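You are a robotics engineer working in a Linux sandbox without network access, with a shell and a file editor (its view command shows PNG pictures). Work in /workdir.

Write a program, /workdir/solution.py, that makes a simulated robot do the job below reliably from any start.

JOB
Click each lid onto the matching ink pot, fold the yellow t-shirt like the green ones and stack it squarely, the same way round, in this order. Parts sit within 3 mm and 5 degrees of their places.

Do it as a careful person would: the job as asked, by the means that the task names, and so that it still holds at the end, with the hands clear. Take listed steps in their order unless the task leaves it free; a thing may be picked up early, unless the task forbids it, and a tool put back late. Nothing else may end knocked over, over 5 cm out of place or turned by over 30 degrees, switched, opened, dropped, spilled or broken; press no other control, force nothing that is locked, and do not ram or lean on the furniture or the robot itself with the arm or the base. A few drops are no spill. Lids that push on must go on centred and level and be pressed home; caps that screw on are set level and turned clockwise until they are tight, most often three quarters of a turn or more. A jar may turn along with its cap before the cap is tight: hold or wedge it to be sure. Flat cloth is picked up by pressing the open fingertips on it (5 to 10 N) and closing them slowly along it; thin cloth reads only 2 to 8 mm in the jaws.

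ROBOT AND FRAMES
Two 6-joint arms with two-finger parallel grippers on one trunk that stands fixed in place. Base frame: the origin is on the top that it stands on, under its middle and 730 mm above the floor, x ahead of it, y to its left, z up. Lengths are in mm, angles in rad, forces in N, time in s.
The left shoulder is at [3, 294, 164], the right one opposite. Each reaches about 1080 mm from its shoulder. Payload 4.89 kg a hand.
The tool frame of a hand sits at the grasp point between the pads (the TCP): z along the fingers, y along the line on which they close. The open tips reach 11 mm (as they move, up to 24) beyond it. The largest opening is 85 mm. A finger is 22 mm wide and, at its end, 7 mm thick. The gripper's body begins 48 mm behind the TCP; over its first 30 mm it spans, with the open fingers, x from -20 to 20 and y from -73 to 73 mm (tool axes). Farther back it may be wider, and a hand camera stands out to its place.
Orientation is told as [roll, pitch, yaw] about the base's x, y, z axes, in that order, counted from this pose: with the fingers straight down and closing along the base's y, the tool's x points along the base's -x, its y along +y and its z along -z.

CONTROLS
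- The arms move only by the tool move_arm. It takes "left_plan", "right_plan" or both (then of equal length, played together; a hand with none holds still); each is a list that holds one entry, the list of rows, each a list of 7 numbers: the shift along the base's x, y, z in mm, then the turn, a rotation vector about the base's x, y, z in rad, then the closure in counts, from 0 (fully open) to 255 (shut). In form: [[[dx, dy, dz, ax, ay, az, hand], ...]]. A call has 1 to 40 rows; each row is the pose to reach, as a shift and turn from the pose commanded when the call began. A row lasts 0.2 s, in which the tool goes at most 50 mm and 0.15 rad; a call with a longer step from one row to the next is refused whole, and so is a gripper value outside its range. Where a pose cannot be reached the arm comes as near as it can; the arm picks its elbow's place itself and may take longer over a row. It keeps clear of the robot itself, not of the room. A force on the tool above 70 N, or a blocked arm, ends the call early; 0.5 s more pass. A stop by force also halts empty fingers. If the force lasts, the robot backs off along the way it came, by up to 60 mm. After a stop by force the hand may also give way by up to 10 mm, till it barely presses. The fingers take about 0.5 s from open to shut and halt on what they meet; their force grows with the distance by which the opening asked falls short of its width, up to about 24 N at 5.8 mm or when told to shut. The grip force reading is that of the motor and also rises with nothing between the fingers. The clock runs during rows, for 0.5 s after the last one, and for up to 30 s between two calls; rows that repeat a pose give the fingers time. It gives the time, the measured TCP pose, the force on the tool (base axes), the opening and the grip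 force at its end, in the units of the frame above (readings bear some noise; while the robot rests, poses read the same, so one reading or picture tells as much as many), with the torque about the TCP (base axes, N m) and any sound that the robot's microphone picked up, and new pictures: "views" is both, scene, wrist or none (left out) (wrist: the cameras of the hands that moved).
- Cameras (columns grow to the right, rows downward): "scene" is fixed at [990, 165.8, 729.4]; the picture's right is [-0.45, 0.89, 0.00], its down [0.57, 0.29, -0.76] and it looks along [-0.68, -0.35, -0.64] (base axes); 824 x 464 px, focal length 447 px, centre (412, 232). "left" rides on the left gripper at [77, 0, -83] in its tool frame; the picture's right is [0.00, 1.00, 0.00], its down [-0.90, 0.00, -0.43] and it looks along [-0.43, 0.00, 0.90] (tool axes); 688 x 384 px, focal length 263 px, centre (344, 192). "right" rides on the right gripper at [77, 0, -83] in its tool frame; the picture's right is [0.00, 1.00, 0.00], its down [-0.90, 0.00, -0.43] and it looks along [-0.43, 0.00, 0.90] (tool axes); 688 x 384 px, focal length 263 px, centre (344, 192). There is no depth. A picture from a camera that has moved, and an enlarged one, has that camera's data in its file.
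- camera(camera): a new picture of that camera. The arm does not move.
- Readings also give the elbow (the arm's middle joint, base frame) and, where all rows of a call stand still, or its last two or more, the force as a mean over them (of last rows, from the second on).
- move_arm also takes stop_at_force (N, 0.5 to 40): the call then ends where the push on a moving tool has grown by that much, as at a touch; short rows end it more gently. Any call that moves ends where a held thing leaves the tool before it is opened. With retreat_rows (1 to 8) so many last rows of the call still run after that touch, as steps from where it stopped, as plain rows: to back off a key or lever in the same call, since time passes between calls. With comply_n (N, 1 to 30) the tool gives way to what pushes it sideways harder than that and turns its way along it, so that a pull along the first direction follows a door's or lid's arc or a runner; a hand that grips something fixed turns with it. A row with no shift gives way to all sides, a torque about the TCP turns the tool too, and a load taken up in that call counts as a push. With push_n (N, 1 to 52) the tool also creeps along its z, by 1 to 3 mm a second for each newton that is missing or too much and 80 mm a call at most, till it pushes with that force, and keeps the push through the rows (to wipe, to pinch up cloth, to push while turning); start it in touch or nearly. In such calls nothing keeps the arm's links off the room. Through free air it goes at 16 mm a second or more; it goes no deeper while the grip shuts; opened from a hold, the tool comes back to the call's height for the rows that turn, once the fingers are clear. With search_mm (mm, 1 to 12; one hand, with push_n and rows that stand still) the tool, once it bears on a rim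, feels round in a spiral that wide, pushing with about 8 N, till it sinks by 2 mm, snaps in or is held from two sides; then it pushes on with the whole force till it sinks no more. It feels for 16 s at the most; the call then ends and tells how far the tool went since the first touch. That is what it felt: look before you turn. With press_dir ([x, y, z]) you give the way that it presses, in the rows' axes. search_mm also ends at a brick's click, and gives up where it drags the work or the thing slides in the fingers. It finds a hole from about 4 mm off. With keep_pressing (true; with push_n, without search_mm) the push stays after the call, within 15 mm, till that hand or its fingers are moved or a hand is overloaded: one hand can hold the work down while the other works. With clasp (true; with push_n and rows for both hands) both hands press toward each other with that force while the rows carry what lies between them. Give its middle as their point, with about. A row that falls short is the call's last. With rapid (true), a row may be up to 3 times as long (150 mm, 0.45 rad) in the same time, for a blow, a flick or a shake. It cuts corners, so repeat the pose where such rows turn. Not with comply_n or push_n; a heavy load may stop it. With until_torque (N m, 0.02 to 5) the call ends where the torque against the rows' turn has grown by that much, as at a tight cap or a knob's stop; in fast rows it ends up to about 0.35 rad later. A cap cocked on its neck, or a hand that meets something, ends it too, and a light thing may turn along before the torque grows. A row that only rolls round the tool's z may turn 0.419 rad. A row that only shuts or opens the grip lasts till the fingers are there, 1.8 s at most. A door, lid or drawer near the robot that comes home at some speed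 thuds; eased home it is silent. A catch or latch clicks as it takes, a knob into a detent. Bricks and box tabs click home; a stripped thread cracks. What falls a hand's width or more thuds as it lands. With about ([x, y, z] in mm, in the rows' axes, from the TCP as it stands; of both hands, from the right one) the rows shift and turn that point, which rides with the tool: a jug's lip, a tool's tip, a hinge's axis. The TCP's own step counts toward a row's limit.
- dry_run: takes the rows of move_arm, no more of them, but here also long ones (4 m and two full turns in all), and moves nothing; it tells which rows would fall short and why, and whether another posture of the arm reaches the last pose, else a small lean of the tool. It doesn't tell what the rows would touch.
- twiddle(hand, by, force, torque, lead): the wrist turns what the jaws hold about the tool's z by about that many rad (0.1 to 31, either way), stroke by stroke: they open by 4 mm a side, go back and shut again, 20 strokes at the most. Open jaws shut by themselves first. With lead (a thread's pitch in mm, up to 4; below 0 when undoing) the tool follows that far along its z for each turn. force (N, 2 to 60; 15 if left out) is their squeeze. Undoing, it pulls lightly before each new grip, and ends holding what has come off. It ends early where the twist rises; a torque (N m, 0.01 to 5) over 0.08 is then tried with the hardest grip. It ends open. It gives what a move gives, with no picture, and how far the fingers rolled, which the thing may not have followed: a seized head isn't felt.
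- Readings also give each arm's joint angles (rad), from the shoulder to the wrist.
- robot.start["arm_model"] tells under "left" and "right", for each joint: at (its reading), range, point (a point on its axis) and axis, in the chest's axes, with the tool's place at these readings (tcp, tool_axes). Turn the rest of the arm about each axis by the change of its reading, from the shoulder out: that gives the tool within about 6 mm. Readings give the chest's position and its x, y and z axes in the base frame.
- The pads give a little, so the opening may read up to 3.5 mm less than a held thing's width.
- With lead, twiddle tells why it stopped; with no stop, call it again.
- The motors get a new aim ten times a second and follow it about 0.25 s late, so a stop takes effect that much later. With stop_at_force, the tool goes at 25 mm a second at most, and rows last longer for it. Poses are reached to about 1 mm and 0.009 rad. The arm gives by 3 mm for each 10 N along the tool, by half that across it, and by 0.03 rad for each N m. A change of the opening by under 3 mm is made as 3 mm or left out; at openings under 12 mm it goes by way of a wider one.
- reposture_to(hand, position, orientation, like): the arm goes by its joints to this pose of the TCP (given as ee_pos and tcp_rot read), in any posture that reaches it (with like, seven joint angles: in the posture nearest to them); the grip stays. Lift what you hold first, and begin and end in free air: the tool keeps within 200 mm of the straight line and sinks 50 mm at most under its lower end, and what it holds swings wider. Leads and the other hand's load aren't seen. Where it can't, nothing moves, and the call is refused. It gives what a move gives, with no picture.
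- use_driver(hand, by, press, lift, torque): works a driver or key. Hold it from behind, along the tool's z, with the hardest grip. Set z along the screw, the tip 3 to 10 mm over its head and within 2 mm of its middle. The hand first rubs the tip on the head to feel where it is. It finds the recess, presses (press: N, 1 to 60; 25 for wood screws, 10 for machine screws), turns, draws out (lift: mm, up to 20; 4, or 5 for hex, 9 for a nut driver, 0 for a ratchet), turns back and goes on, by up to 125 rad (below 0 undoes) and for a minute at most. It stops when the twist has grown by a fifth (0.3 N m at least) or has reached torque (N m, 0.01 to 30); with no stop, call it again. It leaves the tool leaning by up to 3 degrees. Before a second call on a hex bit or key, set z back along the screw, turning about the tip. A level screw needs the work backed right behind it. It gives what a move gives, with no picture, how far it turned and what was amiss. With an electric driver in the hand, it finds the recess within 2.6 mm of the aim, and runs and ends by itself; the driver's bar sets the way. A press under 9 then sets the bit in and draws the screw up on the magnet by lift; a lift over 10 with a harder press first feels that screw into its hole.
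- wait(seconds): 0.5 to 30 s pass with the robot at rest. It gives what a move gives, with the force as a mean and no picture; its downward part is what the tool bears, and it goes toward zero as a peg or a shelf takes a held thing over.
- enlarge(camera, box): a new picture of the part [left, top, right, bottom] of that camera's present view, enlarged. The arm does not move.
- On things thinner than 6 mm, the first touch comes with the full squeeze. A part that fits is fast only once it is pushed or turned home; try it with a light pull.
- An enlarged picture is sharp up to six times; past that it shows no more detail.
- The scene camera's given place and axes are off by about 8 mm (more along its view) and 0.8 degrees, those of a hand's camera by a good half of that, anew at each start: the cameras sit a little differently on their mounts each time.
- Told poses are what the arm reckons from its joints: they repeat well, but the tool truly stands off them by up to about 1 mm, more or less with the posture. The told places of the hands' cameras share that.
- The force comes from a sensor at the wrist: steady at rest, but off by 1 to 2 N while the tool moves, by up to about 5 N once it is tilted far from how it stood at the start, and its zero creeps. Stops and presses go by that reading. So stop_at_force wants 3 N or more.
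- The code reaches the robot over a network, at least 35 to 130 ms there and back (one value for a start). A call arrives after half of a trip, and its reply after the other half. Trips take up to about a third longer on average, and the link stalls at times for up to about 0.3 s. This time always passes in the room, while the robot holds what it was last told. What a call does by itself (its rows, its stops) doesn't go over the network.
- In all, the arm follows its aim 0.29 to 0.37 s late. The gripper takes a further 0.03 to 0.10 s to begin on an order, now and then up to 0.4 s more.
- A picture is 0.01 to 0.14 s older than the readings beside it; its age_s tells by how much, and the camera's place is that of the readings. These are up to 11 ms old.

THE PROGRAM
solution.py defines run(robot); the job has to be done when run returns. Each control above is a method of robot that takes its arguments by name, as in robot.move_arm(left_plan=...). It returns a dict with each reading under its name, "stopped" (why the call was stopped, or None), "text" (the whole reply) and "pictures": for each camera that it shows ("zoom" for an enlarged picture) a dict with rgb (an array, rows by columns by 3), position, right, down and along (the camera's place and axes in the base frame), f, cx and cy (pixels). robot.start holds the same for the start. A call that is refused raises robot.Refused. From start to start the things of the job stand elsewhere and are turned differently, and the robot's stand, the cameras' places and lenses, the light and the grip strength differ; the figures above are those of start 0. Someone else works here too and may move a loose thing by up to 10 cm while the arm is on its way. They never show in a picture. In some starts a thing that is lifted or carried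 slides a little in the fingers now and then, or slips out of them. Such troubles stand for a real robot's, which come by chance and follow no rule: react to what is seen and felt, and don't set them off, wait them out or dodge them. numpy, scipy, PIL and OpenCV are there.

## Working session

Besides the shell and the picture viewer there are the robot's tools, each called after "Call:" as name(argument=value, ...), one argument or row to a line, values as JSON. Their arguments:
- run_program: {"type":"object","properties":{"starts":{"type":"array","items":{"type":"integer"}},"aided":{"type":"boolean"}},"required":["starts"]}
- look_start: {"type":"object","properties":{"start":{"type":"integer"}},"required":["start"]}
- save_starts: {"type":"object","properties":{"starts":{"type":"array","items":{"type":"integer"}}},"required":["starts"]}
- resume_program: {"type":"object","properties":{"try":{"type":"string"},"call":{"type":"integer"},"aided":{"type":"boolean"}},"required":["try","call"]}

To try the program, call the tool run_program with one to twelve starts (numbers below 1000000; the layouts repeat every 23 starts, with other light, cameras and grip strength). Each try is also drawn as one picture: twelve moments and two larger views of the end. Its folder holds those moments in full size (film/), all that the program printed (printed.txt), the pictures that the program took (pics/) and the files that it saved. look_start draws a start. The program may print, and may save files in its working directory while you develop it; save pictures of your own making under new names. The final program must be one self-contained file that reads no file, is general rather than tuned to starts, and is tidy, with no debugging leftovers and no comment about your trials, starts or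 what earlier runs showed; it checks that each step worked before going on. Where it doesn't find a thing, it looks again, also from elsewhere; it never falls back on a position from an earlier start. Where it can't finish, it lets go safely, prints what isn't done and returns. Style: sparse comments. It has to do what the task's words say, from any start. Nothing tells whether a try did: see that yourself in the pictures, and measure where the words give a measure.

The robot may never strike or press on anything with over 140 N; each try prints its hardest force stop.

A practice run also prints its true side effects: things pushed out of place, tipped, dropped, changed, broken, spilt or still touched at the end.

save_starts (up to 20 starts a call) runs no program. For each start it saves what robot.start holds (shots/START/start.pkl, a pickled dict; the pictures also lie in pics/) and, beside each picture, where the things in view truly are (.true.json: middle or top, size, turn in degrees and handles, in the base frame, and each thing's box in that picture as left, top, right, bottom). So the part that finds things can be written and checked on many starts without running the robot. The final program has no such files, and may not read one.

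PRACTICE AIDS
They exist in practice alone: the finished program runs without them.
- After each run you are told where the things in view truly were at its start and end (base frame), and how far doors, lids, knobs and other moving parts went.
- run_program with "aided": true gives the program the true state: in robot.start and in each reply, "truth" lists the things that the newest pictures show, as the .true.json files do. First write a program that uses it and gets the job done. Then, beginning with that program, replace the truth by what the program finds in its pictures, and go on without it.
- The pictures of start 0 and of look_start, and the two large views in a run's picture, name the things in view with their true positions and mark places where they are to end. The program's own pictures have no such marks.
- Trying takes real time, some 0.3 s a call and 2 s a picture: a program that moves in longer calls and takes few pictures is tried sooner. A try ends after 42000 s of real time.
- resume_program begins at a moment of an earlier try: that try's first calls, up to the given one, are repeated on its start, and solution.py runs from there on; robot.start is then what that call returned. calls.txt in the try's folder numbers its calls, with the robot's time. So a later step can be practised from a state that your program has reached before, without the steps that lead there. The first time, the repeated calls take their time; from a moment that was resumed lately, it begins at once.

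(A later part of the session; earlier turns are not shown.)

```bash
cd /workdir && cat src/a_geo.py src/h_run.py src/xdev.py
```

```text
import re
from functools import partial
from itertools import combinations, product

import cv2
import numpy as np
from scipy import ndimage
from scipy.optimize import least_squares, linear_sum_assignment
from scipy.spatial.transform import Rotation
from scipy.stats import theilslopes

HANDS = ("left", "right")
OTHER = {"left": "right", "right": "left"}
Z = np.array([0.0, 0.0, 1.0])
DOWN = np.diag([-1.0, 1.0, -1.0])
CAM_AT = np.array([77.0, 0.0, -83.0])
CAM_TILT = 0.4435


class Unfinished(Exception):
    pass


# ---------------------------------------------------------------- geometry

def norm(v):
    return np.linalg.norm(v, axis=-1)


def dot(a, b):
    return (a * b).sum(-1)


def unit(v):
    v = np.asarray(v, float)
    return v / np.maximum(norm(v), 1e-9)[..., None]


def wrap(a, period=2 * np.pi):
    return (a + period / 2) % period - period / 2


def at(p, z):
    return np.array([p[0], p[1], z], float)


def heading(v):
    return float(np.arctan2(v[1], v[0]))


def level(angle):
    return np.array([np.cos(angle), np.sin(angle), 0.0])


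def turn(v):
    return Rotation.from_rotvec(v).as_matrix()


def rotvec(m):
    return Rotation.from_matrix(m).as_rotvec()


def tool(yaw=0.0, pitch=0.0, roll=0.0):
    return Rotation.from_euler("xyz", [roll, pitch, yaw]).as_matrix() @ DOWN


def lean(r, toward, angle):
    """The tool tipped so that its fingers point more toward a level direction."""
    return turn(unit(np.cross(at(toward, 0), Z)) * angle) @ r


def tip_to(normal):
    """The smallest rotation that takes the vertical to a direction."""
    x, y, z = normal
    return np.array([[1 - x * x / (1 + z), -x * y / (1 + z), x], [-x * y / (1 + z), 1 - y * y / (1 + z), y], [-x, -y, z]])


def counts(width):
    return float(np.clip(255 * (1 - width / 85.0), 0, 255))


def project(pic, points):
    d = np.asarray(points, float) - pic["position"]
    u = np.stack([d @ pic["right"], d @ pic["down"]], -1) / np.maximum(d @ pic["along"], 1e-3)[..., None]
    return pic["f"] * u * (1 + pic["bend"] * np.minimum(dot(u, u), 3))[..., None] + [pic["cx"], pic["cy"]]


def on_plane(pic, pixels, z):
    u = seen = (np.asarray(pixels, float) - [pic["cx"], pic["cy"]]) / pic["f"]
    for _ in range(3):
        u = seen / (1 + pic["bend"] * np.minimum(dot(u, u), 3))[..., None]
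    d = pic["along"] + u[..., :1] * pic["right"] + u[..., 1:] * pic["down"]
    return pic["position"] + d * (z - pic["position"][2]) / np.minimum(d[..., 2:], -1e-6)


def corrected(pic, error):
    """A picture's camera data, put right for how the camera sits on its mount and for its lens."""
    axes = np.stack([pic["right"], pic["down"], pic["along"]], 1)
    right, down, along = (axes @ turn(error[3:6])).T
    return {**pic, "position": pic["position"] + axes @ error[:3], "right": right, "down": down, "along": along,
            "f": pic["f"] * (1 + error[6]), "bend": pic.get("bend", 0.0) + error[7]}


# ---------------------------------------------------------------- the arms' shape

UPPER, FORE, OFFSET, WRIST, FLANGE = 425.0, 392.2, 134.0, 100.0, 242.0
BASES = {"left": np.array([60.0, 420.0, 164.0]), "right": np.array([60.0, -420.0, 164.0])}
SIDE = {"left": -1.0, "right": 1.0}
LIMITS = np.array([[-2.92, -1.6, 0.2, -1.1, 0.3, -2.98], [2.92, 1.9, 2.8, 4.7, 2.85, 2.98]])
# base, shoulder, upper arm, elbow, forearm, three wrist links, knuckles, camera, fingers
RADII = np.array([66.0, 62, 52, 58, 42, 44, 42, 46, 34, 24, 18])
MAST = (np.array([[0, 0, 0], [0, 0, 0], [-60, 0, 75]], float), np.array([[0, 0, 1200], [0, 0, 45], [35, 0, 75]], float),
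        np.array([18.0, 42, 32]))
PARKING = (-2.8, -2.1, -1.4, -0.7, 0.0, 0.7)
MAST_ROOM = np.array([15.0, 15, 30, 18, 18, 15, 15, 15, 15, 15])[:, None]


def joints(hand, p, r):
    """Joint angles for tool poses; NaN where a pose is out of reach."""
    side, z = SIDE[hand], r[..., 2]
    w = p - FLANGE * z - BASES[hand]
    with np.errstate(invalid="ignore"):
        base = wrap(np.arctan2(w[..., 1], w[..., 0]) - side * np.arcsin(OFFSET / norm(w[..., :2])))
        out = np.stack([np.cos(base), np.sin(base), 0 * base], -1)
        across = np.cross(Z, out)
        link = unit(np.cross(z, across))
        u, v = dot(w - WRIST * link, out), w[..., 2] - WRIST * link[..., 2]
        elbow = np.arccos((u * u + v * v - UPPER ** 2 - FORE ** 2) / (2 * UPPER * FORE))
        shoulder = np.arctan2(u, v) - np.arctan2(FORE * np.sin(elbow), UPPER + FORE * np.cos(elbow))
        bend = 1.8 + wrap(shoulder + elbow - np.arctan2(dot(link, out), link[..., 2]) + np.pi / 2 - 1.8)
        swing = np.arccos(np.clip(side * dot(z, across), -1, 1))
    roll = np.arctan2(dot(link, r[..., 1]), -dot(link, r[..., 0]))
    return np.stack([side * base, shoulder, elbow, bend, swing, side * roll], -1)


def limbs(hand, q):
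    """For rows of joint angles: the TCP, the tool axes and the arm as capsules (ends, ends, radii)."""
    side = SIDE[hand]
    base, shoulder, elbow, bend, swing, roll = np.atleast_2d(q).T[..., None]
    out = np.concatenate([np.cos(base), side * np.sin(base), 0 * base], -1)
    n = side * np.cross(Z, out)

    def aim(angle):
        return np.sin(angle) * out + np.cos(angle) * Z

    foot = BASES[hand] + 0 * out
    knee = foot + UPPER * aim(shoulder)
    wrist = knee + FORE * aim(shoulder + elbow)
    link = aim(shoulder + elbow - bend + np.pi / 2)
    z = np.cos(swing) * n + np.sin(swing) * side * np.cross(n, link)
    x = -np.cos(roll) * link - side * np.sin(roll) * np.cross(z, link)
    y = np.cross(z, x)
    centre = wrist + OFFSET * n + WRIST * link
    p = centre + FLANGE * z
    ends = [(foot - 150 * Z, foot + 15 * Z), (foot + 40 * n, foot + 160 * n), (foot + 138 * n, knee + 138 * n),
            (knee + 20 * n, knee + 150 * n), (knee + 7 * n, wrist + 7 * n), (wrist - 10 * n, wrist + 130 * n),
            (wrist + OFFSET * n - 15 * link, centre), (centre - 20 * z, p - 110 * z),
            (p - 35 * y - 70 * z, p + 35 * y - 70 * z), (p - 50 * x - 100 * z, p + 80 * x - 100 * z),
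            (p - 50 * z, p + 5 * z)]
    first, second = (np.stack(e, 1) for e in zip(*ends))
    return p, np.stack([x, y, z], -1), (first, second, RADII)


def part(capsules, which):
    return capsules[0][..., which, :], capsules[1][..., which, :], capsules[2][which]


def gaps(first, second):
    """Distances between the surfaces of every capsule of one set and every capsule of another."""
    a, b = (e[..., :, None, :] for e in first[:2])
    c, d = (e[..., None, :, :] for e in second[:2])
    u, v, w = b - a, d - c, a - c
    uu, vv, uv, uw, vw = dot(u, u) + 1e-6, dot(v, v) + 1e-6, dot(u, v), dot(u, w), dot(v, w)
    s = np.clip((uv * vw - vv * uw) / (uu * vv - uv ** 2 + 1e-6), 0, 1)
    t = np.clip((uv * s + vw) / vv, 0, 1)
    s = np.clip((uv * t - uw) / uu, 0, 1)
    return norm(w + s[..., None] * u - t[..., None] * v) - first[2][:, None] - second[2]


def lowest(body):
    return np.minimum(body[0], body[1])[:, 3:, 2] - RADII[3:]


def room(hand, q, other=None, floor=None):
    """Spare clearance of each row of joint angles, in mm; below zero the posture is not to be used."""
    q = np.atleast_2d(q)
    body = limbs(hand, q)[2]
    fixed = part(limbs(OTHER[hand], np.zeros(6))[2], [0])
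    spare = [300 * np.minimum(q - LIMITS[0], LIMITS[1] - q),
             gaps(part(body, slice(7, None)), part(body, slice(0, 3))) - 50,
             gaps(part(body, [8, 9]), part(body, [4])) - [[42], [15]],
             gaps(part(body, [4, 5, 6]), part(body, [0, 1])) - 42,
             gaps(part(body, slice(1, None)), MAST) - MAST_ROOM,
             gaps(part(body, slice(1, None)), fixed if other is None else limbs(OTHER[hand], other)[2]) - 24]
    spare.append(lowest(body)[:, :-1] - 8 if floor is None else lowest(body) - floor)
    spare.append(UPPER * np.sin(q[:, 1]) + FORE * np.sin(q[:, 1] + q[:, 2])
                 + WRIST * np.cos(q[:, 1] + q[:, 2] - q[:, 3]) - 60)
    return np.nan_to_num(np.min([s.reshape(len(q), -1).min(1) for s in spare], 0), nan=-999.0)


def parked(angle):
    return np.array([angle, -0.35, 1.2, 0.85, np.pi / 2, 0.0])


def between(first, second, step=45.0, spin=0.14):
    """Poses along the straight way from one pose to another, without the first."""
    (p0, r0), (p1, r1) = first, second
    w = rotvec(r1 @ r0.T)
    n = int(np.ceil(max(norm(p1 - p0) / step, norm(w) / spin, 1)))
    f = np.arange(1, n + 1)[:, None] / n
    return p0 + f * (p1 - p0), turn(f * w) @ r0


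def free_way(hand, start, goal, other):
    """Poses that lead from start to goal clear of the robot and above the things on the table, or None."""
    q0, q1 = joints(hand, *start), joints(hand, *goal)
    ends = np.array([q0, q1])
    if np.isnan(q1).any():
        return None
    if np.isnan(q0).any():
        return between(start, goal)
    floor = min(lowest(limbs(hand, ends)[2]).min() - 25, 130)
    need = min(room(hand, ends, other).min() - 3, 8)

    def clear(q):
        return np.abs(np.diff(q, axis=0)).max() < 0.2 and room(hand, q, other, floor).min() >= need

    def line(a, b):
        return np.linspace(a, b, int(np.abs(b - a).max() / 0.025) + 2)

    ways = [np.vstack([q0, joints(hand, *between(start, goal, 10.0, 0.03))]), line(q0, q1)]
    q = next((w for w in ways if clear(w)), None)
    rng = np.random.default_rng(0)
    for spread in np.linspace(0.1, 0.9, 12):
        if q is not None:
            break
        middle = (q0 + q1) / 2
        via = middle + (parked(0) - middle) * rng.random((150, 1)) * [0, 1, 1, 1, 1, 0] + rng.normal(0, spread, (150, 6))
        via = via[room(hand, via, other, floor) > need]
        via = via[np.argsort(norm(via - q0) + norm(via - q1))][:30]
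        leave = [v for v in via if clear(line(q0, v))][:8]
        enter = [v for v in via if clear(line(v, q1))][:8]
        pairs = sorted(((a, b) for a in leave for b in enter),
                       key=lambda ab: norm(ab[0] - q0) + norm(ab[1] - ab[0]) + norm(q1 - ab[1]))
        q = next((np.vstack([line(q0, a), line(a, b), line(b, q1)]) for a, b in pairs if clear(line(a, b))), None)
    if q is None:
        return None
    p, r, _ = limbs(hand, q)
    rows = [0]
    for i in range(2, len(q)):
        if norm(p[i] - p[rows[-1]]) > 47 or norm(rotvec(r[i] @ r[rows[-1]].T)) > 0.142:
            rows.append(i - 1)
    rows = rows[1:] + [len(q) - 1]
    return p[rows], r[rows]


# ---------------------------------------------------------------- moving and looking

class Arms:
    def __init__(self, robot):
        self.robot, self.last = robot, robot.start
        self.grip = {h: counts(self.width(h)) for h in HANDS}
        self.aim = {h: self.pose(h) for h in HANDS}
        self.mount = {camera: np.zeros(8) for camera in (*HANDS, "scene")}
        self.short, self.refused, self.sounds = False, [], []

    def pos(self, hand):
        return np.array(self.last[hand + "_ee_pos"], float)

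    def rot(self, hand):
        return tool(*self.last[hand + "_tcp_rot"][::-1])

    def pose(self, hand):
        return self.pos(hand), self.rot(hand)

    def angles(self, hand):
        return np.delete(self.last[hand + "_joint angles"], 2)

    def width(self, hand):
        return self.last[hand + "_grip_width"]

    def force(self, hand):
        return np.array(self.last[hand + "_force"], float)

    def heard(self, sound):
        return any(sound in line for line in self.sounds)

    def rows(self, hand, path):
        p0, r0 = self.aim[hand]
        return [[[*map(float, p - p0), *map(float, rotvec(r @ r0.T)), float(g)] for p, r, g in path]]

    def possible(self, paths):
        """Whether the arms can follow some rows from where they stand; a posture that they can't take is noted."""
        text = self.robot.dry_run(**{hand + "_plan": self.rows(hand, path) for hand, path in paths.items()})["text"]
        short = re.findall(r"(left|right) hand would fall short: row (\d+)", text)
        short and say('dry', text[:330])  # dev
        self.refused += [(hand, np.nan_to_num(joints(hand, *paths[hand][int(row) - 1][:2]))) for hand, row in short]
        return not short

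    def follow(self, paths, **options):
        """Plays one (position, axes, grip) a row for each hand named; true if all rows were played."""
        n = max(len(path) for path in paths.values())
        for first in range(0, n, 40):
            plans = {}
            for hand, path in paths.items():
                path = (list(path) + [path[-1]] * (n - len(path)))[first:first + 40]
                plans[hand + "_plan"] = self.rows(hand, path)
                *self.aim[hand], self.grip[hand] = path[-1]
            self.last = self.robot.move_arm(**plans, **options)
            self.short = "out of reach" in self.last["text"]
            self.sounds += [line for line in self.last["text"].splitlines() if line.startswith("heard")]
            ended = self.short or bool(self.last["stopped"])
            for hand in paths:
                if f"{hand} hand out of reach" in self.last["text"]:
                    self.refused.append((hand, np.nan_to_num(joints(hand, *self.aim[hand]))))
                p, r = self.pose(hand)
                force = self.force(hand)
                if ended or "push_n" in options or norm(p - self.aim[hand][0]) > 4 + 0.5 * norm(force):
                    self.aim[hand] = (p - 0.2 * force - 0.15 * (force @ r[:, 2]) * r[:, 2], r)
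            if ended:
                return False
        return True

    def route(self, goals, step=45.0, spin=0.14):
        """Rows for straight moves in step; goals maps a hand to a list of (position, axes, grip), None keeping one."""
        paths = {h: [] for h in goals}
        now = {h: (*self.aim[h], self.grip[h]) for h in goals}
        for k in range(max(len(way) for way in goals.values())):
            legs = {}
            for h, way in goals.items():
                goal = (*way[min(k, len(way) - 1)], None, None)
                legs[h] = [now[h][i] if goal[i] is None else goal[i] for i in range(3)]
            n = max(len(between(now[h][:2], legs[h][:2], step, spin)[0]) for h in goals)
            for h, (p, r, g) in legs.items():
                p0, r0, _ = now[h]
                w = rotvec(r @ r0.T)
                paths[h] += [(p0 + (p - p0) * i / n, turn(w * i / n) @ r0, g) for i in range(1, n + 1)]
                now[h] = (p, r, g)
        return paths

    def go(self, hand, *way, step=45.0, **options):
        return self.follow(self.route({hand: way}, step), **options)

    def travel(self, hand, p, r, grip=None):
        """Goes through free air, parking the other arm where it is in the way."""
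        other = OTHER[hand]
        for _ in range(3):
            way = None
            if room(hand, joints(hand, p, r), self.angles(other))[0] > -8:
                way = free_way(hand, self.aim[hand], (p, r), self.angles(other))
            if way is None:
                self.make_way(hand, joints(hand, p, r)[None])
                way = free_way(hand, self.aim[hand], (p, r), self.angles(other))
            if way is None:
                return False
            if self.follow({hand: [(*pose, self.grip[hand] if grip is None else grip) for pose in zip(*way)]}):
                return True
            if not self.short:
                return False
            self.go(hand, (self.pos(hand) + 50 * Z,))
        return False

    def travel_both(self, goals):
        """Brings the hands to their (position, axes, grip), at once where their ways stay apart."""
        if len(goals) == 2:
            ways = {h: free_way(h, self.aim[h], goal[:2], None) for h, goal in goals.items()}
            if all(way is not None for way in ways.values()):
                n = max(len(way[0]) for way in ways.values())
                q = {h: joints(h, *way)[np.minimum(np.arange(n), len(way[0]) - 1)] for h, way in ways.items()}
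                apart = gaps(limbs("left", q["left"])[2], limbs("right", q["right"])[2]).min((1, 2))
                if apart.min() > min(60, apart[0] - 5, apart[-1] - 5) and self.follow(
                        {h: [(*pose, self.grip[h] if goals[h][2] is None else goals[h][2]) for pose in zip(*way)]
                         for h, way in ways.items()}):
                    return True
        order = sorted(goals, key=lambda h: -room(h, joints(h, *goals[h][:2]), self.angles(OTHER[h]))[0])
        for hand in order * 2:
            if norm(self.aim[hand][0] - goals[hand][0]) > 3 or norm(rotvec(self.aim[hand][1] @ goals[hand][1].T)) > 0.03 or goals[hand][2] not in (None, self.grip[hand]):
                if not self.travel(hand, *goals[hand]):
                    return False
        return True

    def make_way(self, hand, q):
        """Parks the other arm where it leaves most room for these postures."""
        other = OTHER[hand]
        now = self.angles(other)

        def merit(angle):
            return min(room(hand, q, parked(angle)).min(), 40) - 3 * abs(angle - now[0])

        for angle in sorted(PARKING, key=merit, reverse=True)[:3]:
            p, r, _ = limbs(other, parked(angle))
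            way = free_way(other, self.aim[other], (p[0], r[0]), self.angles(hand))
            if way is not None:
                return self.follow({other: [(*pose, self.grip[other]) for pose in zip(*way)]})
        return False

    def rate(self, hand, p, r, targets=None):
        """Costs of choices, each a row of poses, with the other arm where it stands or parked.

        With targets, the hand's camera has to see the first of them from the first pose, and should see the rest."""
        q = joints(hand, p, np.broadcast_to(r, p.shape + (3,)))
        costs = np.full((1 + len(PARKING), len(q)), np.inf)
        fit = room(hand, q.reshape(-1, 6)).reshape(len(q), -1).min(1) > -6
        if not fit.any():
            return costs[0], costs[0]
        q = q[fit]
        if targets is not None:
            tcp, axes, body = limbs(hand, q[:, 0])
            ends = np.atleast_2d(targets) + 40 * Z
            sight = (*np.broadcast_arrays((tcp + axes @ CAM_AT)[:, None], ends), np.full(len(ends), 25.0))
            own = np.minimum(gaps(sight, part(body, slice(0, 6))).min(2), gaps(sight, MAST).min(2))
        for k, other in enumerate([self.angles(OTHER[hand])] + [parked(a) for a in PARKING]):
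            spare = room(hand, q.reshape(-1, 6), other).reshape(len(q), -1).min(1)
            cost = 0.4 * (k > 0)
            if targets is not None:
                clear = np.minimum(own, gaps(sight, limbs(OTHER[hand], other)[2]).min(2))
                spare = np.minimum(spare, clear[:, 0])
                cost = cost + 12 * np.clip(-clear / 25, 0, 1).mean(1)
            costs[k, fit] = np.where(spare > -6, (np.maximum(20 - spare, 0) / 12) ** 2, np.inf) + cost
        costs[:, fit] += 0.06 * np.abs(q[:, 0] - self.angles(hand)).sum(1)
        for angles in (angles for which, angles in self.refused if which == hand):
            costs[:, fit] += 5 * np.exp(-(norm(q - angles).min(1) / 0.25) ** 2)
        return costs.min(0), costs.argmin(0)

    def enter(self, hand, p, r, parking, grip=None):
        """Goes to a pose that rate() has approved, the other arm parked as it asked."""
        goals = {hand: (p, r, grip)}
        if parking:
            spot, axes, _ = limbs(OTHER[hand], parked(PARKING[parking - 1]))
            goals = {OTHER[hand]: (spot[0], axes[0], None), **goals}
        return self.travel_both(goals)

    def view(self, target, distance, hands=HANDS, slant=0.0, side=0.0, spin=None, radius=0.0):
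        """Aims a hand's camera at a target, if it can from straight above or at a slant; gives the hand or None.

        With a radius, so much around the target is kept clear of the arms and of the opened fingers."""
        tips = [tip_to(Z * np.cos(slant) + level(side) * np.sin(slant))]
        tips += [tip_to(Z * np.cos(a) + level(b) * np.sin(a)) for a in (0.25, 0.5, 0.75) for b in np.arange(8) * np.pi / 4]
        yaws = np.arange(12) * np.pi / 6
        r = np.array([tip @ tool(yaw, CAM_TILT - 0.15 * (radius > 0)) for tip in tips for yaw in yaws])
        back = np.repeat([tip[:, 2] for tip in tips], len(yaws), 0)
        p = target + distance * back - r @ CAM_AT
        wish = 4 * norm(back - back[0]) + (0 if spin is None else 0.7 * np.tile(np.abs(wrap(yaws - spin)), len(tips)))
        targets = [target] + [target + radius * level(a) for a in yaws if radius]
        choices = []
        for rank, hand in enumerate(hands):
            cost, parking = self.rate(hand, p[:, None], r[:, None], targets)
            cost = cost + wish + 0.5 * rank
            choices += [(cost[i], hand, i, parking[i]) for i in np.argsort(cost)[:3] if np.isfinite(cost[i])]
        for _, hand, i, parking in sorted(choices):
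            if self.enter(hand, p[i], r[i], parking, 0.0 if radius else None):
                return hand
        return None

    def picture(self, camera, box=None):
        if box is None:
            pic = self.robot.camera(camera=camera)["pictures"][camera]
        else:
            pic = self.robot.enlarge(camera=camera, box=[int(v) for v in box])["pictures"]["zoom"]
        return corrected(pic, self.mount[camera])

    def close_up(self, hand, target, half):
        """An enlarged picture of what lies within some mm of a point."""
        p, r = self.pose(hand)
        lens = {"position": p + r @ CAM_AT, "right": r[:, 1], "along": r @ [-np.sin(CAM_TILT), 0, np.cos(CAM_TILT)],
                "down": r @ [-np.cos(CAM_TILT), 0, -np.sin(CAM_TILT)], "f": 263.0, "cx": 344.0, "cy": 192.0}
        lens = corrected(lens, self.mount[hand])
        size = np.clip(263 * half / max((target - lens["position"]) @ lens["along"], 50), 32, 192) * np.array([688 / 384, 1])
        middle = np.clip(project(lens, target), size, [688, 384] - size)
        return self.picture(hand, np.round([*(middle - size), *(middle + size)]))


# ---------------------------------------------------------------- the job

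def stand_clear(arms):
    """Sets down what a hand still holds, and takes both hands up."""
    for hand in HANDS:
        if arms.grip[hand] > 250 and arms.width(hand) > 1:
            arms.go(hand, (at(arms.pos(hand), 30),), step=5, stop_at_force=4)
            arms.go(hand, (None, None, counts(50)))
    for hand in HANDS:
        if arms.pos(hand)[2] < 170:
            arms.go(hand, (at(arms.pos(hand), 190),), step=30)


def run(robot):
    arms, undone = Arms(robot), []
    arms.robot = Spy(robot)  # dev

    def attempt(step, *args):
        try:
            step(*args)
        except (Unfinished, robot.Refused, ArithmeticError, LookupError, ValueError, cv2.error) as trouble:
            devtrouble()  # dev
            undone.append(str(trouble))
            stand_clear(arms)

    pots = Pots(arms)
    attempt(pots.survey)
    for colour in pots.order:
        if LIDS:  # dev
            attempt(pots.close, colour)  # dev
    shirt = Shirt(arms, list(pots.pots.values()))
    attempt(shirt.put_away)
    stand_clear(arms)
    devend(shirt)  # dev
    print("Not done: " + "; ".join(undone) if undone else "Done.")
N = [0]
def devlook(self, pic, shirt):
    import sys
    names = [sys._getframe(k).f_code.co_name for k in (2, 3)]
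    tag = {'by_cuffs': 'T', 'spread': 'spread', 'bundle': 'home' if names[1] == 'find_stack' else 'end' if self.stacked else 'half'}.get(names[0], 'side')
    N[0] += 1
    t = truth(self.arms.robot.last_camera, 'yellow')
    keep('v_%02d%s' % (N[0], tag), pic, t)
    self.last_truth = t and t[0]
    say('look', N[0], tag, 't=%.0f' % self.arms.last['time_s'], shirt and shirt.cut, t and {k: v for k, v in t[0].items() if k in ('own_corners', 'lies_open', 'neck', 'top_z')})
def devpeek(self, tag, spot, half=260):
    N[0] += 1
    peek(self.arms, '%02d%s' % (N[0], tag), spot, half)
def devpile(self, fit, lie, pic):
    t = truth(self.arms.robot.last_camera, 'folded green')
    N[0] += 1
    keep('p_%02d' % N[0], pic, t)
    say('pile', round(fit, 2), lie.neck[:2], round(np.degrees(wrap(lie.angle)), 1), [(x['centre'][:2], x['yaw'] - 90) for x in t])
def devtruth(self, tag):
    r = self.arms.robot.camera(camera='scene')
    g, y = truth(r, 'folded green'), truth(r, 'yellow')
    if g and y:
        t = max(g, key=lambda x: x['centre'][2]); l = Lie(t['centre'], np.radians(t['yaw'] - 90))
        say('truth', tag, 'corners', np.array(l.local(np.array(y[0]['corners']))).T.round().tolist(), 'neck', np.array(l.local(np.array(y[0]['neck']))), 'top', y[0]['top_z'], [(x['centre'][:2], x['yaw'] - 90) for x in g])
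CHEAT = False
def devpair(self, pair):
    t = getattr(self, 'last_truth', None)
    if t:
        oc = np.array(t['own_corners'])
        say('pair', [['hem0', 'hem1', 'cuff2', 'cuff3'][norm((oc - p[0])[:, :2]).argmin()] + ':%.0f' % norm((oc - p[0])[:, :2]).min() for p in pair], 'apart', round(norm(pair[0][0] - pair[1][0])))
    return pair
class Spy:
    def __init__(s, robot): s.r = robot; s.last_camera = {}
    def __getattr__(s, k): return getattr(s.r, k)
    def camera(s, **k):
        s.last_camera = s.r.camera(**k); return s.last_camera

LIDS = True
def devtrouble():
    import traceback
    say(traceback.format_exc()[-600:])
def devend(S):
    if S.table and S.table.pile:
        devtruth(S, 'home')
        devpeek(S, 'end', S.table.pile.lie.neck + 50 * Z, 170)
    say('end t=%.0f' % S.arms.last['time_s'])
```

```bash
cd /workdir && cat src/g_job.py
```

```text
# ---------------------------------------------------------------- the shirt

FLAT = both_sides([*SHAPE, (0, HEM[1])])
HUNG = both_sides([(0, 0), (250, 0), (250, 45), (180, 75), (180, 400), (0, 400)])
HALF, WINGS, UNREACHED, PRINT = 91.0, 447.0, 60.0, 400.0
LAND, SHORT, SPAN, TRIES, FOLD, BITE = 9.0, 70.0, 425.0, 30, 226.0, 34.0
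HEMIN, TAPER, SCOOP, HEMSCOOP, STIFF, ROUNDS = 17.0, 6.0, -0.03, -0.12, 12.0, 3
TRIM, PAT, OVER = 13.0, 38.0, 4.0


def cheapest(choices, enough=1.5):
    """The best of some (extra cost, function that plans a pinch), which are tried in their order."""
    best, least = None, np.inf
    for extra, plan, *purpose in sorted(choices, key=lambda choice: choice[0]):
        if least < extra + enough or np.isinf(extra):
            break
        choice = plan()
        if choice.cost + extra < least:
            best, least = choice, choice.cost + extra
            best.purpose = purpose and purpose[0]
    return best, least


class Shirt:
    def __init__(self, arms, pots):
        self.arms, self.pots = arms, pots
        self.table = self.spot = self.held = self.fetched = self.home = self.stacked = None
        self.goals, self.tries = [], iter(range(TRIES))

    def plan(self, ways, shift=0.0, **options):
        return partial(pinch, self.arms, self.table.things(shift), *ways, **options)

    def ready(self, choices):
        """Brings the hands over the cloth for the best of some pinches that they can do; gives that pinch or None."""
        for _ in range(4):
            grip, cost = cheapest(choices)
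            say('ready', cost)  # dev
            if grip is None or grip.approach():
                return grip
        return None

    # looking

    def picture(self, spot, distance, radius, hands=HANDS):
        hand = self.arms.view(at(spot, 0), distance, hands, radius=radius) or "scene"
        pic = self.arms.picture(hand)
        return {**pic, "robot": robot_pixels(self.arms, hand, pic)}

    def look(self, distance=570, radius=230, z=5.0, folded=False):
        """The shirt's outline, seen whole if that can be done."""
        best = None
        for attempt in range(4):
            pic = self.picture(self.spot, distance + 40 * attempt, radius + 25 * attempt, HANDS[::1 if attempt % 2 else -1])
            shirt = find_shirt(pic, self.spot, z=z, folded=folded)
            devlook(self, pic, shirt)  # dev
            if shirt is None:
                seen = find_shirt(self.arms.picture("scene"), self.table.axes.neck, 650, 15.0)
                self.spot = self.table.axes.spot(350 * (attempt - 1), -150) if seen is None else seen.middle
                continue
            self.spot = shirt.middle
            best = shirt if best is None or shirt.cut < best.cut else best
            if best.cut < 25:
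                break
        if best is None:
            raise Unfinished("the yellow shirt was not found")
        return best

    def look_pile(self, *spots):
        """Finds the pile near some spots, or near where it is reckoned to be."""
        best, most = None, 0.55
        for spot in spots or self.table.pile.lie.neck + 150 * np.vstack([0 * Z, RING[::20]]):
            for distance in (470, 500, 540):
                pic = self.picture(spot, distance, 150, HANDS[::-1])
                fit, lie = find_pile(pic, spot)
                devpile(self, fit, lie, pic)  # dev
                fit, spot = min(fit, 1.05 - min(norm(lie.neck - spot), 90) / 200), lie.neck
                if fit > most:
                    best, most = lie, fit
                if not 0.3 < fit < 0.7:
                    break
            if most >= 0.7:
                break
        if best is None:
            raise Unfinished("the pile of green shirts was not found")
        self.table.pile = Pile(best)
        return best.neck

    def survey(self):
        scene = self.arms.picture("scene")
        mat = find_mat(scene)
        spots = [at(spot, 0) for spot in ((450, -250), (450, 200), (250, -600))]
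        spot = mat.middle if mat else spots.pop(0)
        for _ in range(4):
            pic = self.picture(spot, 560, 270)
            mat = find_mat(pic, spot)
            if mat and norm(mat.middle - spot) < 70:
                break
            spot = mat.middle if mat else spots.pop(0) if spots else spot
        else:
            raise Unfinished("the table could not be made out")
        self.table = table = Table(rectangle(mat.outline), self.pots)
        _, inner, outer = find_edges(pic, table.axes, table.width / 2)
        table.front = inner + np.clip(outer - inner, 10, 60)
        say('table', table.axes.neck, np.degrees(table.axes.angle), table.length, table.width, inner, outer)  # dev
        self.home = self.look_pile(*(table.axes.spot(*spot) for spot in ((-350, 90), (-350, -200), (0, 0), (350, 0))))
        seen = find_shirt(scene, table.axes.neck, 650, 30.0)
        self.spot = seen.middle if seen else table.axes.spot(-350, -200)
        self.choose_goals()

    def choose_goals(self):
        """Ranks the places at which the shirt could be folded."""
        table = self.table
        turns = np.radians([0, 7, 14, 21, -7])
        places = [(cost + 8 * abs(skew), goal) for skew in turns
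                  for cost, goal in table.places(FLAT, both_sides([(200, 125), (135, 420)]), [np.pi - skew])[:2]]
        self.goals = sorted(((cost + self.fold_cost(goal), goal) for cost, goal in places), key=lambda goal: goal[0])
        say('goals', [(round(c, 1), g.neck[:2], round(np.degrees(g.angle - table.axes.angle))) for c, g in self.goals])  # dev

    def fold_cost(self, lie):
        cost, at_worst = (cheapest(self.half_choices(lie, {s: (s * (HALF + more / 2), HEM[1] + more) for s in (1, -1)}))[1]
                          for more in (0, 14))
        cost = 0.7 * cost + 0.3 * min(at_worst, cost + 20)
        for s in (-1, 1):
            if np.isfinite(cost):
                cost += cheapest(self.side_choices(lie, s, lie.spot(s * CUFF[0], CUFF[1]), lie.spot(s * HEM[0], HEM[1]), 14.0), 3)[1]
        return min(cost, UNREACHED)

    # spreading

    def fetch(self, shirt, tip, outward):
        """Draws one tip of a heap out toward the middle of the table."""
        radial, spot = heading(tip - shirt.middle), self.table.hold(tip, outward, 12)
        tip, floor = spot + 12 * outward, spot[2]
        goal = self.table.within_reach(at(tip, 0), outward, shirt.middle)
        goal = goal + 20 * unit(self.table.axes.spot(100, 40) - goal)
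        choices = []
        for skew in (0, 0.3, -0.3, 0.7, -0.7):
            first = radial - 1.13 + skew
            pick = tip - 12 * level(radial + 0.1) - 4 * level(first)
            near = pick + 0.15 * (goal - pick)
            via = (near + goal) / 2
            for base in BASES.values():
                via = via + max(0.0, 260 - norm((via - base)[:2])) * unit(at(via - base, 0))
            for share in (0.6, 0.2):
                last = first + share * wrap(heading(goal - shirt.middle) - radial)
                way = [stop(pick, floor, first), stop(near, floor + 64, first), stop(via, floor + 80, (first + last) / 2), stop(goal, 12, last)]
                choices.append((8 * abs(skew) + 5 * (0.6 - share), self.plan([way], opening=30, sweep=0)))
        grip = self.ready(choices)
        if grip is None:
            raise Unfinished("the shirt is out of reach")
        if grip.take():
            grip.move(25)
            self.fetched = at(grip.tips(grip.hands[0]), 0) + 20 * unit(goal - shirt.middle)
            self.spot = (goal + shirt.middle) / 2
        grip.release(34)

    def hang_and_lay(self, grip, most):
        """Lifts, draws the edge between the hands taut, and lays the cloth; true if both hands kept hold of it."""
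        self.fetched = None
        if not (grip.take() and grip.move(40, 3) and (width := grip.stretch(most)) and grip.holding()):
            if grip.trail and grip.holders():
                self.fetched = at(grip.ways[grip.holders()[0]][0], 0)
            say('note', 'LOST')  # dev
            grip.undo()
            return False
        say('span', width, most)  # dev
        devpeek(self, 'hang', (grip.tips("left") + grip.tips("right")) / 2 - 200 * Z)  # dev
        grip.widen(width - (2 if width > most - 2 else 8))
        grip.move(18, 6, finish=True)
        laid = grip.move(20, finish=True)
        self.held = [at(grip.tips(h), 0) for h in HANDS]
        self.spot = at(np.mean([way[[4, -1], :2] for way in grip.ways.values()], (0, 1)), 0)
        grip.release()
        return laid

    def by_cuffs(self, picks, span):
        """Lays the shirt on its front, its neck where it is to be, and draws out the rest by the hem."""
        facing, choices = heading(picks[0] - picks[1]) - np.pi / 2, []
        for cost, goal in (goal for goal in self.goals if abs(wrap(goal[1].angle + np.pi - facing)) < 2.3):
            end = goal.spot(-22, max(-40.0, goal.local(self.table.brink(goal, -50))[1]))
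            choices += [(cost + 3 * abs(a) + 3 * abs(b), self.plan(lay_ways(picks, facing, end, goal.angle + np.pi, True, 325, span, (a, b), SHORT),
                                                                 opening=34, sweep=0, inward=0.3, strict=5.0), goal)
                        for a in (0, 0.6, -0.6) for b in (0, 0.7, -0.7)]
        grip = self.ready(choices)
        if grip and self.hang_and_lay(grip, span) and norm(self.held[0] - self.held[1]) > span - 35:
            goal = grip.purpose
            shirt = self.look(500, 200)
            edge = shirt.outline * [1, 1, 0]
            across, down = goal.local(edge)
            across = across - goal.local(shirt.middle)[0]
            hem = {s: edge[np.argmax(s * across + 1.5 * down - 999 * (s * across > HEM[0] + 30))] for s in (1, -1)}
            below = goal.local(np.array([hem[1], hem[-1]]))[1] - down.min()
            say('note', 'T%.0f,%.0f,%.0f' % ((hem[1] - hem[-1]) @ goal.left, *below))  # dev
            if 215 < (hem[1] - hem[-1]) @ goal.left < 380 and below.min() > 120:
                self.draw_back(goal, goal, hem, min(260.0, HEM[1] + 90 - below.mean()), 100)
        return bool(grip)

    def by_edge(self, picks, span, most, neck=None, **options):
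        """Lays the shirt out by any two points, if it can toward where it is to be folded.

        neck is, if known, the way in which its neck would point if it were laid on its front with no turn of the hands."""
        facing = heading(picks[0] - picks[1]) + np.pi / 2
        aside = self.table.places(HUNG, both_sides([(span / 2, 20), (span / 2, 380)]), np.arange(-4, 5) * 0.65)
        ends = [(cost, goal.spot(0, HEM[1] - 24), goal.angle) for cost, goal in self.goals[:5]]
        ends += [(cost + self.goals[0][0] + 12, lie.neck, lie.angle + np.pi) for cost, lie in aside]
        choices = []
        for (cost, end, angle), over in product(ends, (True, False)):
            swing = wrap(angle + np.pi * (not over) - facing)
            left = wrap(angle - self.goals[0][1].angle, np.pi) / 5 if neck is None else wrap(neck + swing - self.goals[0][1].angle - np.pi)
            if abs(swing) < 2.2:
                choices.append((cost + 2 * abs(swing) + 25 * abs(left),
                                self.plan(lay_ways(picks, facing, end, angle, over, 415, span), inward=0.3, **options), (over, swing, left)))
        grip = self.ready(choices)
        if grip:
            say('note', 'E%d,%.1f,%.1f' % grip.purpose)  # dev
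            self.hang_and_lay(grip, most)
        return bool(grip)

    def by_tips(self, shirt):
        """Takes a crumpled shirt by two of its tips, or first draws one of them out."""
        table, axes = self.table, self.table.axes
        for tips in (shirt.tips(), [(p, unit(p - shirt.middle), 0.1) for p in shirt.outline[::20]]):
            tips = [tip for tip in tips if table.hold(*tip[:2], 24) is not None]
            if tips:
                break
        fetched, held, self.fetched, self.held = self.fetched, self.held, None, None
        if fetched is not None:
            first = min(tips, key=lambda tip: norm(tip[0] - fetched))
            second = max((tip for tip in tips if norm(tip[0] - first[0]) > 220),
                         key=lambda tip: unit(tip[0] - first[0]) @ axes.down, default=None)
            second and devpair(self, (first, second))  # dev
            if second and self.by_cuffs([table.hold(*first[:2], 16), table.hold(*second[:2], 24)], WINGS):
                return
        if fetched is not None or held:
            for pair in likely_pairs(shirt, tips, held)[:4]:
                devpair(self, pair)  # dev
                if self.by_edge([table.hold(*tip[:2], 20) for tip in pair], np.clip(norm(pair[0][0] - pair[1][0]), 300, 430), 450, opening=46, sweep=0):
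                    return
        self.fetch(shirt, *max(tips, key=lambda tip: tip[0] @ (axes.down + 0.15 * axes.left) + 200 * tip[2])[:2])

    def drag(self, choices):
        grip = self.ready([(extra, self.plan(ways, inward=0.2, strict=1.0)) for extra, ways in choices])
        if grip:
            if grip.take() and grip.move(16):
                self.spot = self.spot + 0.6 * at(np.mean([way[-1] - way[0] for way in grip.ways.values()], 0), 0)
            grip.release()
        return bool(grip)

    def draw_back(self, lie, goal, hem, wanted, least):
        """Draws the shirt toward the robot by its hem, which unrolls what is turned under; true if there was room."""
        picks = np.array([hem[s] - 24 * s * lie.left - 24 * lie.down for s in (1, -1)])
        ends = {d: steered(picks, lie, goal, d) + np.outer([2, -2], goal.left) for d in np.arange(wanted, min(wanted, least) - 1, -20)}
        say('draw', wanted)  # dev
        return self.drag([((wanted - d) / 8, drag_ways(picks, end, -lie.down))
                          for d, end in ends.items() if self.table.clearance(end + 24 * lie.down).min() > -15])

    def draw_on(self, lie, goal, shirt, distance, lift=16.0, apart=210.0):
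        """Draws the shirt away from the robot by its shoulders, which opens a pleat; true if the hands could do it."""
        across, down = lie.local(shirt.points * [1, 1, 0])
        picks = np.array([lie.spot(u, extent(down, across, u)[0] + 24) for u in (apart / 2, -apart / 2)])
        distance = min(distance, self.table.ahead(shirt))
        say('forward', distance)  # dev
        return distance > 15 and self.drag([(extra, drag_ways(picks, steered(picks, lie, goal, -share * distance), lie.down, lift))
                                            for extra, share in ((0, 1), (6, 0.7))])

    def smooth_sleeves(self, body):
        grip = self.ready([(0, self.plan(sleeve_ways(body.lie, body.cuff)))])
        if grip:
            if grip.take() and grip.move(40, 1):
                grip.move(8, ramp=1, stop_at_force=3.5)
            grip.release()
        return bool(grip)

    def flatten(self, body, drags):
        """One more pull at a shirt that lies on its front; false if none is needed or none can be made."""
        shirt, lie, ahead = body.shirt, body.lie, self.table.ahead(body.shirt)
< truncated lines 279-307 >
... on its front, with its neck away from the robot."""
        smoothed, shorts, view = False, [], (420, 130, 12.0)
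        for _ in self.tries:
            shirt, view = self.look(*(view if self.fetched is None else (450, 170, 8.0))), ()
            body = Body(shirt)
            lie = body.lie
            say('body', round(body.fit, 2), np.round([body.short, body.rough]), body.print, np.round(body.wings), shirt.area, lie.neck[:2], round(np.degrees(wrap(lie.angle - self.table.axes.angle - np.pi))))  # dev
            body.has_cuffs and not body.has_hem and say('note', 'Y' + 'P' * int(body.print > PRINT))  # dev
            if body.has_hem and body.print < PRINT and body.short < 200 and lie.down @ self.table.axes.down < -0.8:
                self.fetched = None
                stuck = len(shorts) > 5 or len(shorts) > 1 and body.short > max(shorts[-2] - 12, 40)
                if not stuck and self.flatten(body, len(shorts)):
                    shorts.append(body.short)
                    continue
                if body.flat() and self.fold_cost(lie) < max(UNREACHED, self.goals[0][0] + 1):
                    if sum(body.wings) > 425 and min(body.wings) > 205 or smoothed or not self.smooth_sleeves(body):
                        return body
                    smoothed = True
                    continue
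            smoothed, shorts = False, []
            if not self.lay_anew(body):
                self.by_tips(shirt)
        raise Unfinished("the shirt could not be spread out")

    # folding

    def side_choices(self, lie, s, cuff, hem, z):
        """Ways to fold in a side by its sleeve and its lower end, or by the one of these that still lies out."""
        inward, choices = -s * lie.left, []
        out = [s * lie.local(p)[0] - HALF for p in (cuff, hem)]
        sleeves = [(2 * abs(a), [side_way(cuff + 32 * inward + 10 * lie.down, inward, 2 * out[0] - 66, z, a)])
                   for a in (0, 0.6, -0.6, 1.2, -1.2) if out[0] > 55]
        ends = [(up / 25 + 2 * abs(a), [side_way(hem + 26 * inward - (16 + up) * lie.down, inward, 2 * (out[1] + TAPER * (up == 0)) - 54, 11.0, a)])
                for up in (0, 50, 100) for a in (0, 0.6, -0.6) if out[1] > 40]
        for cost, upper in sleeves or [(0, [])]:
            choices += [(cost + more, self.plan(upper + lower)) for more, lower in ends or [(0, [])] if upper + lower]
        return choices

    def half_choices(self, lie, corners):
        return [(slide / 30 + 3 * (scoop == 0), self.plan(half_ways(lie, corners, slide, scoop), opening=46, inward=0.3, strict=1.5))
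                for slide in (0, 50) for scoop in (HEMSCOOP, 0)]

    def tuck_choices(self, shirt, lie):
        """Ways to draw in the place at which the strip bulges most."""
        lie, length, width = box_of(shirt, lie)
        across, down = lie.local(shirt.outline * [1, 1, 0])
        k = np.abs(across).argmax()
        bulge, inward = abs(across[k]) - np.clip(width / 2, HALF - 6, HALF + 3), -np.sign(across[k]) * lie.left
        pick = lie.spot(across[k], np.clip(down[k], 45, length - 20)) + 22 * inward
        say('bulge', bulge, across[k], down[k], width)  # dev
        return [(2 * abs(a), self.plan([side_way(pick, inward, 2 * bulge + 4, 18.0, a)])) for a in (0, 0.6, -0.6) if bulge > 12]

    def fold_in(self, choices):
        grip = self.ready(choices)
        if grip is None:
            return False
        if grip.take():
            for hand, way in grip.ways.items():
                # where only the upper ply is caught, the lower one lags behind
                if self.arms.width(hand) < 2.9 and norm(way[-1, :2] - way[0, :2]) < 130:
                    way[:, :2] += np.outer(np.linspace(0, 14, len(way)), unit(way[-1, :2] - way[0, :2]))
            grip.move(22, finish=True)
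        grip.release(floor=6)
        return True

    def fold_sides(self, body):
        """Folds both sides in, as far as the hands reach them; gives the outline that this leaves."""
        lie, shirt = body.lie, body.shirt
        for s, z in ((-1, 12.0), (1, 18.0)):
            for _ in range(3):
                cuff, hem = marks_of(shirt, lie)
                choices = self.side_choices(lie, s, cuff[s], hem[s], z)
                if not choices:
                    break
                if not self.fold_in(choices):
                    return shirt
                shirt = self.look()
        for _ in range(3):
            if not self.fold_in(self.tuck_choices(shirt, lie)):
                break
            shirt = self.look()
        return shirt

    def fold_half(self, shirt, lie):
        """Folds the hem up to the shoulders; false if the strip has lost its shape."""
        inset = 0.0
        for _ in range(5):
            lie, length, width = box_of(shirt, lie)
            lie = Lie(lie.spot(0, 8.0), lie.angle)
            corners = {s: (across - s * inset, down) for s, (across, down) in corners_of(shirt, lie).items()}
            say('strip', length, width, corners)  # dev
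            if length < 380 or abs(width - 2 * HALF) > 35:
                return False
            grip = self.ready(self.half_choices(lie, corners))
            if grip is None:
                if not self.draw_on(shirt, lie, 40, apart=width - 36):
                    return False
            elif grip.take(9, 12) and grip.move(28, len(grip.ways["left"]) - 5):
                apart = min(width - 28, corners[1][0] - corners[-1][0] - 2)
                grip.widen(min(apart, grip.stretch(apart)))
                devpeek(self, 'halfway', (grip.tips('left') + grip.tips('right')) / 2 - 70 * Z, 150)  # dev
                if grip.move(28):
                    grip.release(30, 13)
                    self.spot = lie.spot(0, FOLD / 2)
                    return True
            if grip:
                grip.undo()
                inset = (inset + 11) % 27
            shirt = self.look()
        return False

    # stacking

    def push_choices(self, face, toward, distance):
        """Ways to push level against a point with the sides of the fingertips, the best first."""
        choices = []
        for flip, pitch in ((0, 0.12), (0, 0.3), (0, 0.55), (np.pi, 0.12), (np.pi, 0.3), (np.pi, 0.55), (np.pi, 0.8)):
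            r = lean(tool(heading(toward) + flip), toward, pitch)
            p = face + 11 * (np.cos(pitch) + np.sin(pitch)) * (Z - toward)
            way = np.array([p + u * toward + z * Z for u, z in ((-30, 110), (-22, 0), (distance / 2, 0), (distance, 0), (distance - 25, 110))])
            for hand in HANDS:
                cost, parking = self.arms.rate(hand, way[None], r)
                choices.append((cost[0] + 6 * abs(pitch - 0.3) + flip / 3, hand, parking[0], way, r))
        return sorted((choice for choice in choices if np.isfinite(choice[0])), key=lambda choice: choice[0])

    def push(self, face, toward, distance, opening=85.0):
        """Pushes against a point; gives how far beyond it the fingertips went."""
        arms = self.arms
        for _, hand, parking, way, r in self.push_choices(face, toward, distance):
            way = way - (tip_reach(opening) - 11) * r[:, 2]
            if arms.enter(hand, way[0], r, parking, counts(opening)) and arms.possible({hand: [(p, r, 0.0) for p in way[1:]]}):
                down = arms.go(hand, (way[1],), step=5, stop_at_force=5) or arms.pos(hand)[2] < way[1, 2] + 8
                if down and arms.go(hand, (way[1] + 30 * toward,), step=8):
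                    arms.go(hand, (way[3],), step=min(16, distance / 3))
                gone = max(0.0, distance + (arms.pos(hand) - way[3]) @ toward)
                say('shove', hand, gone > distance - 8, distance * toward, arms.force(hand), odd(arms.last))  # dev
                back = arms.pos(hand) - 24 * down * toward
                arms.go(hand, (back,), (at(back, way[0, 2]),), step=25)
                return gone
        return 0.0

    def shove(self, shift):
        """Slides the pile along one of its axes; true if it went all the way."""
        pile, toward, distance = self.table.pile, unit(shift), norm(shift)
        gone = self.push(pile.lie.neck + pile.face(toward), toward, distance) if distance >= 10 else 0.0
        pile.lie = Lie(pile.lie.neck + gone * toward, pile.lie.angle)
        return gone > distance - 10

    def trim(self, shirt, lie):
        """Pats in what sticks out at a side of the stacked shirt; false if nothing does."""
        out, face, toward = bulge_of(shirt, lie)
        say('note', 'out%.0f' % out)  # dev
        return out > TRIM and self.push(at(face, PAT), toward, out + OVER, 24.0) > 0

    def stack_plan(self, lie, corners, shift=0.0):
        pile, length = self.table.pile, (corners[1][1] + corners[-1][1]) / 2
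        goal = Lie(pile.lie.spot(2.5, 4 - length / 2) + shift, pile.lie.angle)
        return self.plan(stack_ways(lie, corners, goal, pile.top), shift, opening=BITE + 14, inward=0.2, stiff=STIFF)

    def bundle(self, lie):
        """The folded shirt: its outline, its axes from the neck, and the corners of its fold."""
        floor = Pile.top * bool(self.stacked)
        shirt = self.look(415 + floor, 150, 15 + floor, True)
        lie, length, width = box_of(shirt, lie)
        lie = Lie(lie.spot(0, 8.0), lie.angle)
        say('bundle', length, width, corners_of(shirt, lie))  # dev
        return shirt, lie, corners_of(shirt, lie)

    def moves_of_pile(self, shirt, lie, corners):
        """The two pushes, toward the robot and then sideways, that bring the pile within reach of both hands."""
        pile = self.table.pile
        side = pile.lie.left * np.sign((shirt.middle - pile.lie.neck) @ pile.lie.left)
        others = np.vstack([shirt.outline, BASES["right"] + 110 * RING])
        best, least = None, np.inf
        for extra, back, over in sorted((u / 130 + v / 70 + (v > 0), v, u) for u in (0, *range(60, 461, 20)) for v in range(0, 271, 30)):
            first, second = -back * pile.lie.down, over * side
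            end = pile.lie.neck + first + second
            if extra + 1.5 > least or min(pile.distance(others - first - u * second).min() for u in (0, 0.5, 1)) < 12:
                continue
            cost = extra + self.stack_plan(lie, corners, first + second + 14 * (pile.lie.down - side))().cost
            for start, shift in ((pile.lie.neck, first), (end - second, second), (end, -second), (end - second, -first)):
                if cost < least and norm(shift) > 0:
                    cost += min((choice[0] for choice in self.push_choices(start + pile.face(unit(shift)), unit(shift), norm(shift))), default=np.inf) / 2
            if cost < least:
                best, least = (first, second), cost
        say('moves', least, best)  # dev
        if best is None:
            raise Unfinished("both hands cannot reach the pile")
        return best

    def return_pile(self):
        for _ in range(5):
            pile = self.table.pile
            shift = self.home - pile.lie.neck
            if norm(shift) < 20:
                return
            for axis in (pile.lie.left, pile.lie.down):
                self.shove((shift @ axis) * axis)
            self.find_stack()
        if norm(self.home - self.table.pile.lie.neck) > 40:
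            raise Unfinished("the pile is not back in its place")

    def find_stack(self):
        """Finds the pile again, by the yellow shirt if that lies on it."""
        pile = self.table.pile
        if self.stacked:
            self.spot = pile.lie.neck
            shirt, lie, _ = self.bundle(pile.lie)
            pile.lie = Lie(shirt.middle - self.stacked[0], lie.angle - self.stacked[1])
        else:
            self.look_pile()

    def misfit(self, shirt, lie):
        """How far the stacked shirt lies off the pile, and how far it is from neat, both as shares of what will do."""
        pile = self.table.pile
        size = np.array([pile.width + 3, pile.length + 4])
        lie, length, width = box_of(shirt, lie)
        collar = collar_of(shirt, lie)
        outline = np.array(pile.lie.local(shirt.outline))
        edges = np.array([outline.max(1), -outline.min(1)]) - size / 2
        out = np.abs(lie.local(shirt.outline)[0]).max() - width / 2
        place = max(np.abs(edges).max() / 25, abs(wrap(lie.angle - pile.lie.angle)) / 0.19)
        shape = max(*np.abs(size - [width, length]) / 25, out / 15, 2 if collar is None else abs(lie.local(collar)[0]) / 32)
        say('misfit', edges.ravel(), round(np.degrees(wrap(lie.angle - pile.lie.angle))), round(width), round(length), round(out), collar is not None and round(lie.local(collar)[0]))  # dev
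        return place, shape

    def stack(self, lie):
        """Turns the folded shirt over onto the pile, and lays it again if it is askew; true if it lies there neatly."""
        shirt, lie, corners = self.bundle(lie)
        drift = self.look_pile() - self.home
        self.home = self.home + max(0.0, norm(drift) - 25) * unit(drift)
        place = shape = np.inf
        for attempt in range(4):
            size = np.array(corners[1]) + corners[-1] * np.array([-1, 1])
            if abs(size[0] - 2 * HALF) > 45 or abs(size[1] / 2 - FOLD) > 50:
                break
            if not self.stacked:
                all(map(self.shove, self.moves_of_pile(shirt, lie, corners)))
                self.look_pile()
            pile = self.table.pile
            grip = self.ready([(0, self.stack_plan(lie, corners))])
            if grip is None:
                continue
            if grip.take(9, 12) and min(map(self.arms.width, HANDS)) > 3 and grip.move(22, 3):
                devpeek(self, 'carry', (grip.tips('left') + grip.tips('right')) / 2 - 90 * Z, 170)  # dev
                grip.move(16, finish=True)
                grip.release(30, pile.top)
                self.spot, lie, self.stacked = pile.lie.neck, pile.lie, (0.0, 0.0)
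            else:
                grip.undo()
            shirt, lie, corners = self.bundle(lie)
            if self.stacked:
                for _ in range(2):
                    if not self.trim(shirt, lie):
                        break
                    shirt, lie, corners = self.bundle(lie)
                devtruth(self, 'laid')  # dev
                self.stacked = shirt.middle - pile.lie.neck, lie.angle - pile.lie.angle
                place, shape = self.misfit(shirt, lie)
                say('note', 'M%.2f/%.2f' % (place, shape))  # dev
                if place < 0.85 + 0.1 * attempt or shape > 1.1:
                    break
        return max(place, shape) < 1.1

    def put_away(self):
        self.survey()
        for _ in range(ROUNDS):
            body, self.stacked = self.spread(), None
            if self.fold_half(self.fold_sides(body), body.lie):
                try:
                    if self.stack(body.lie):
                        return
                finally:
                    self.return_pile()
        raise Unfinished("the shirt does not lie neatly folded on the pile")
```

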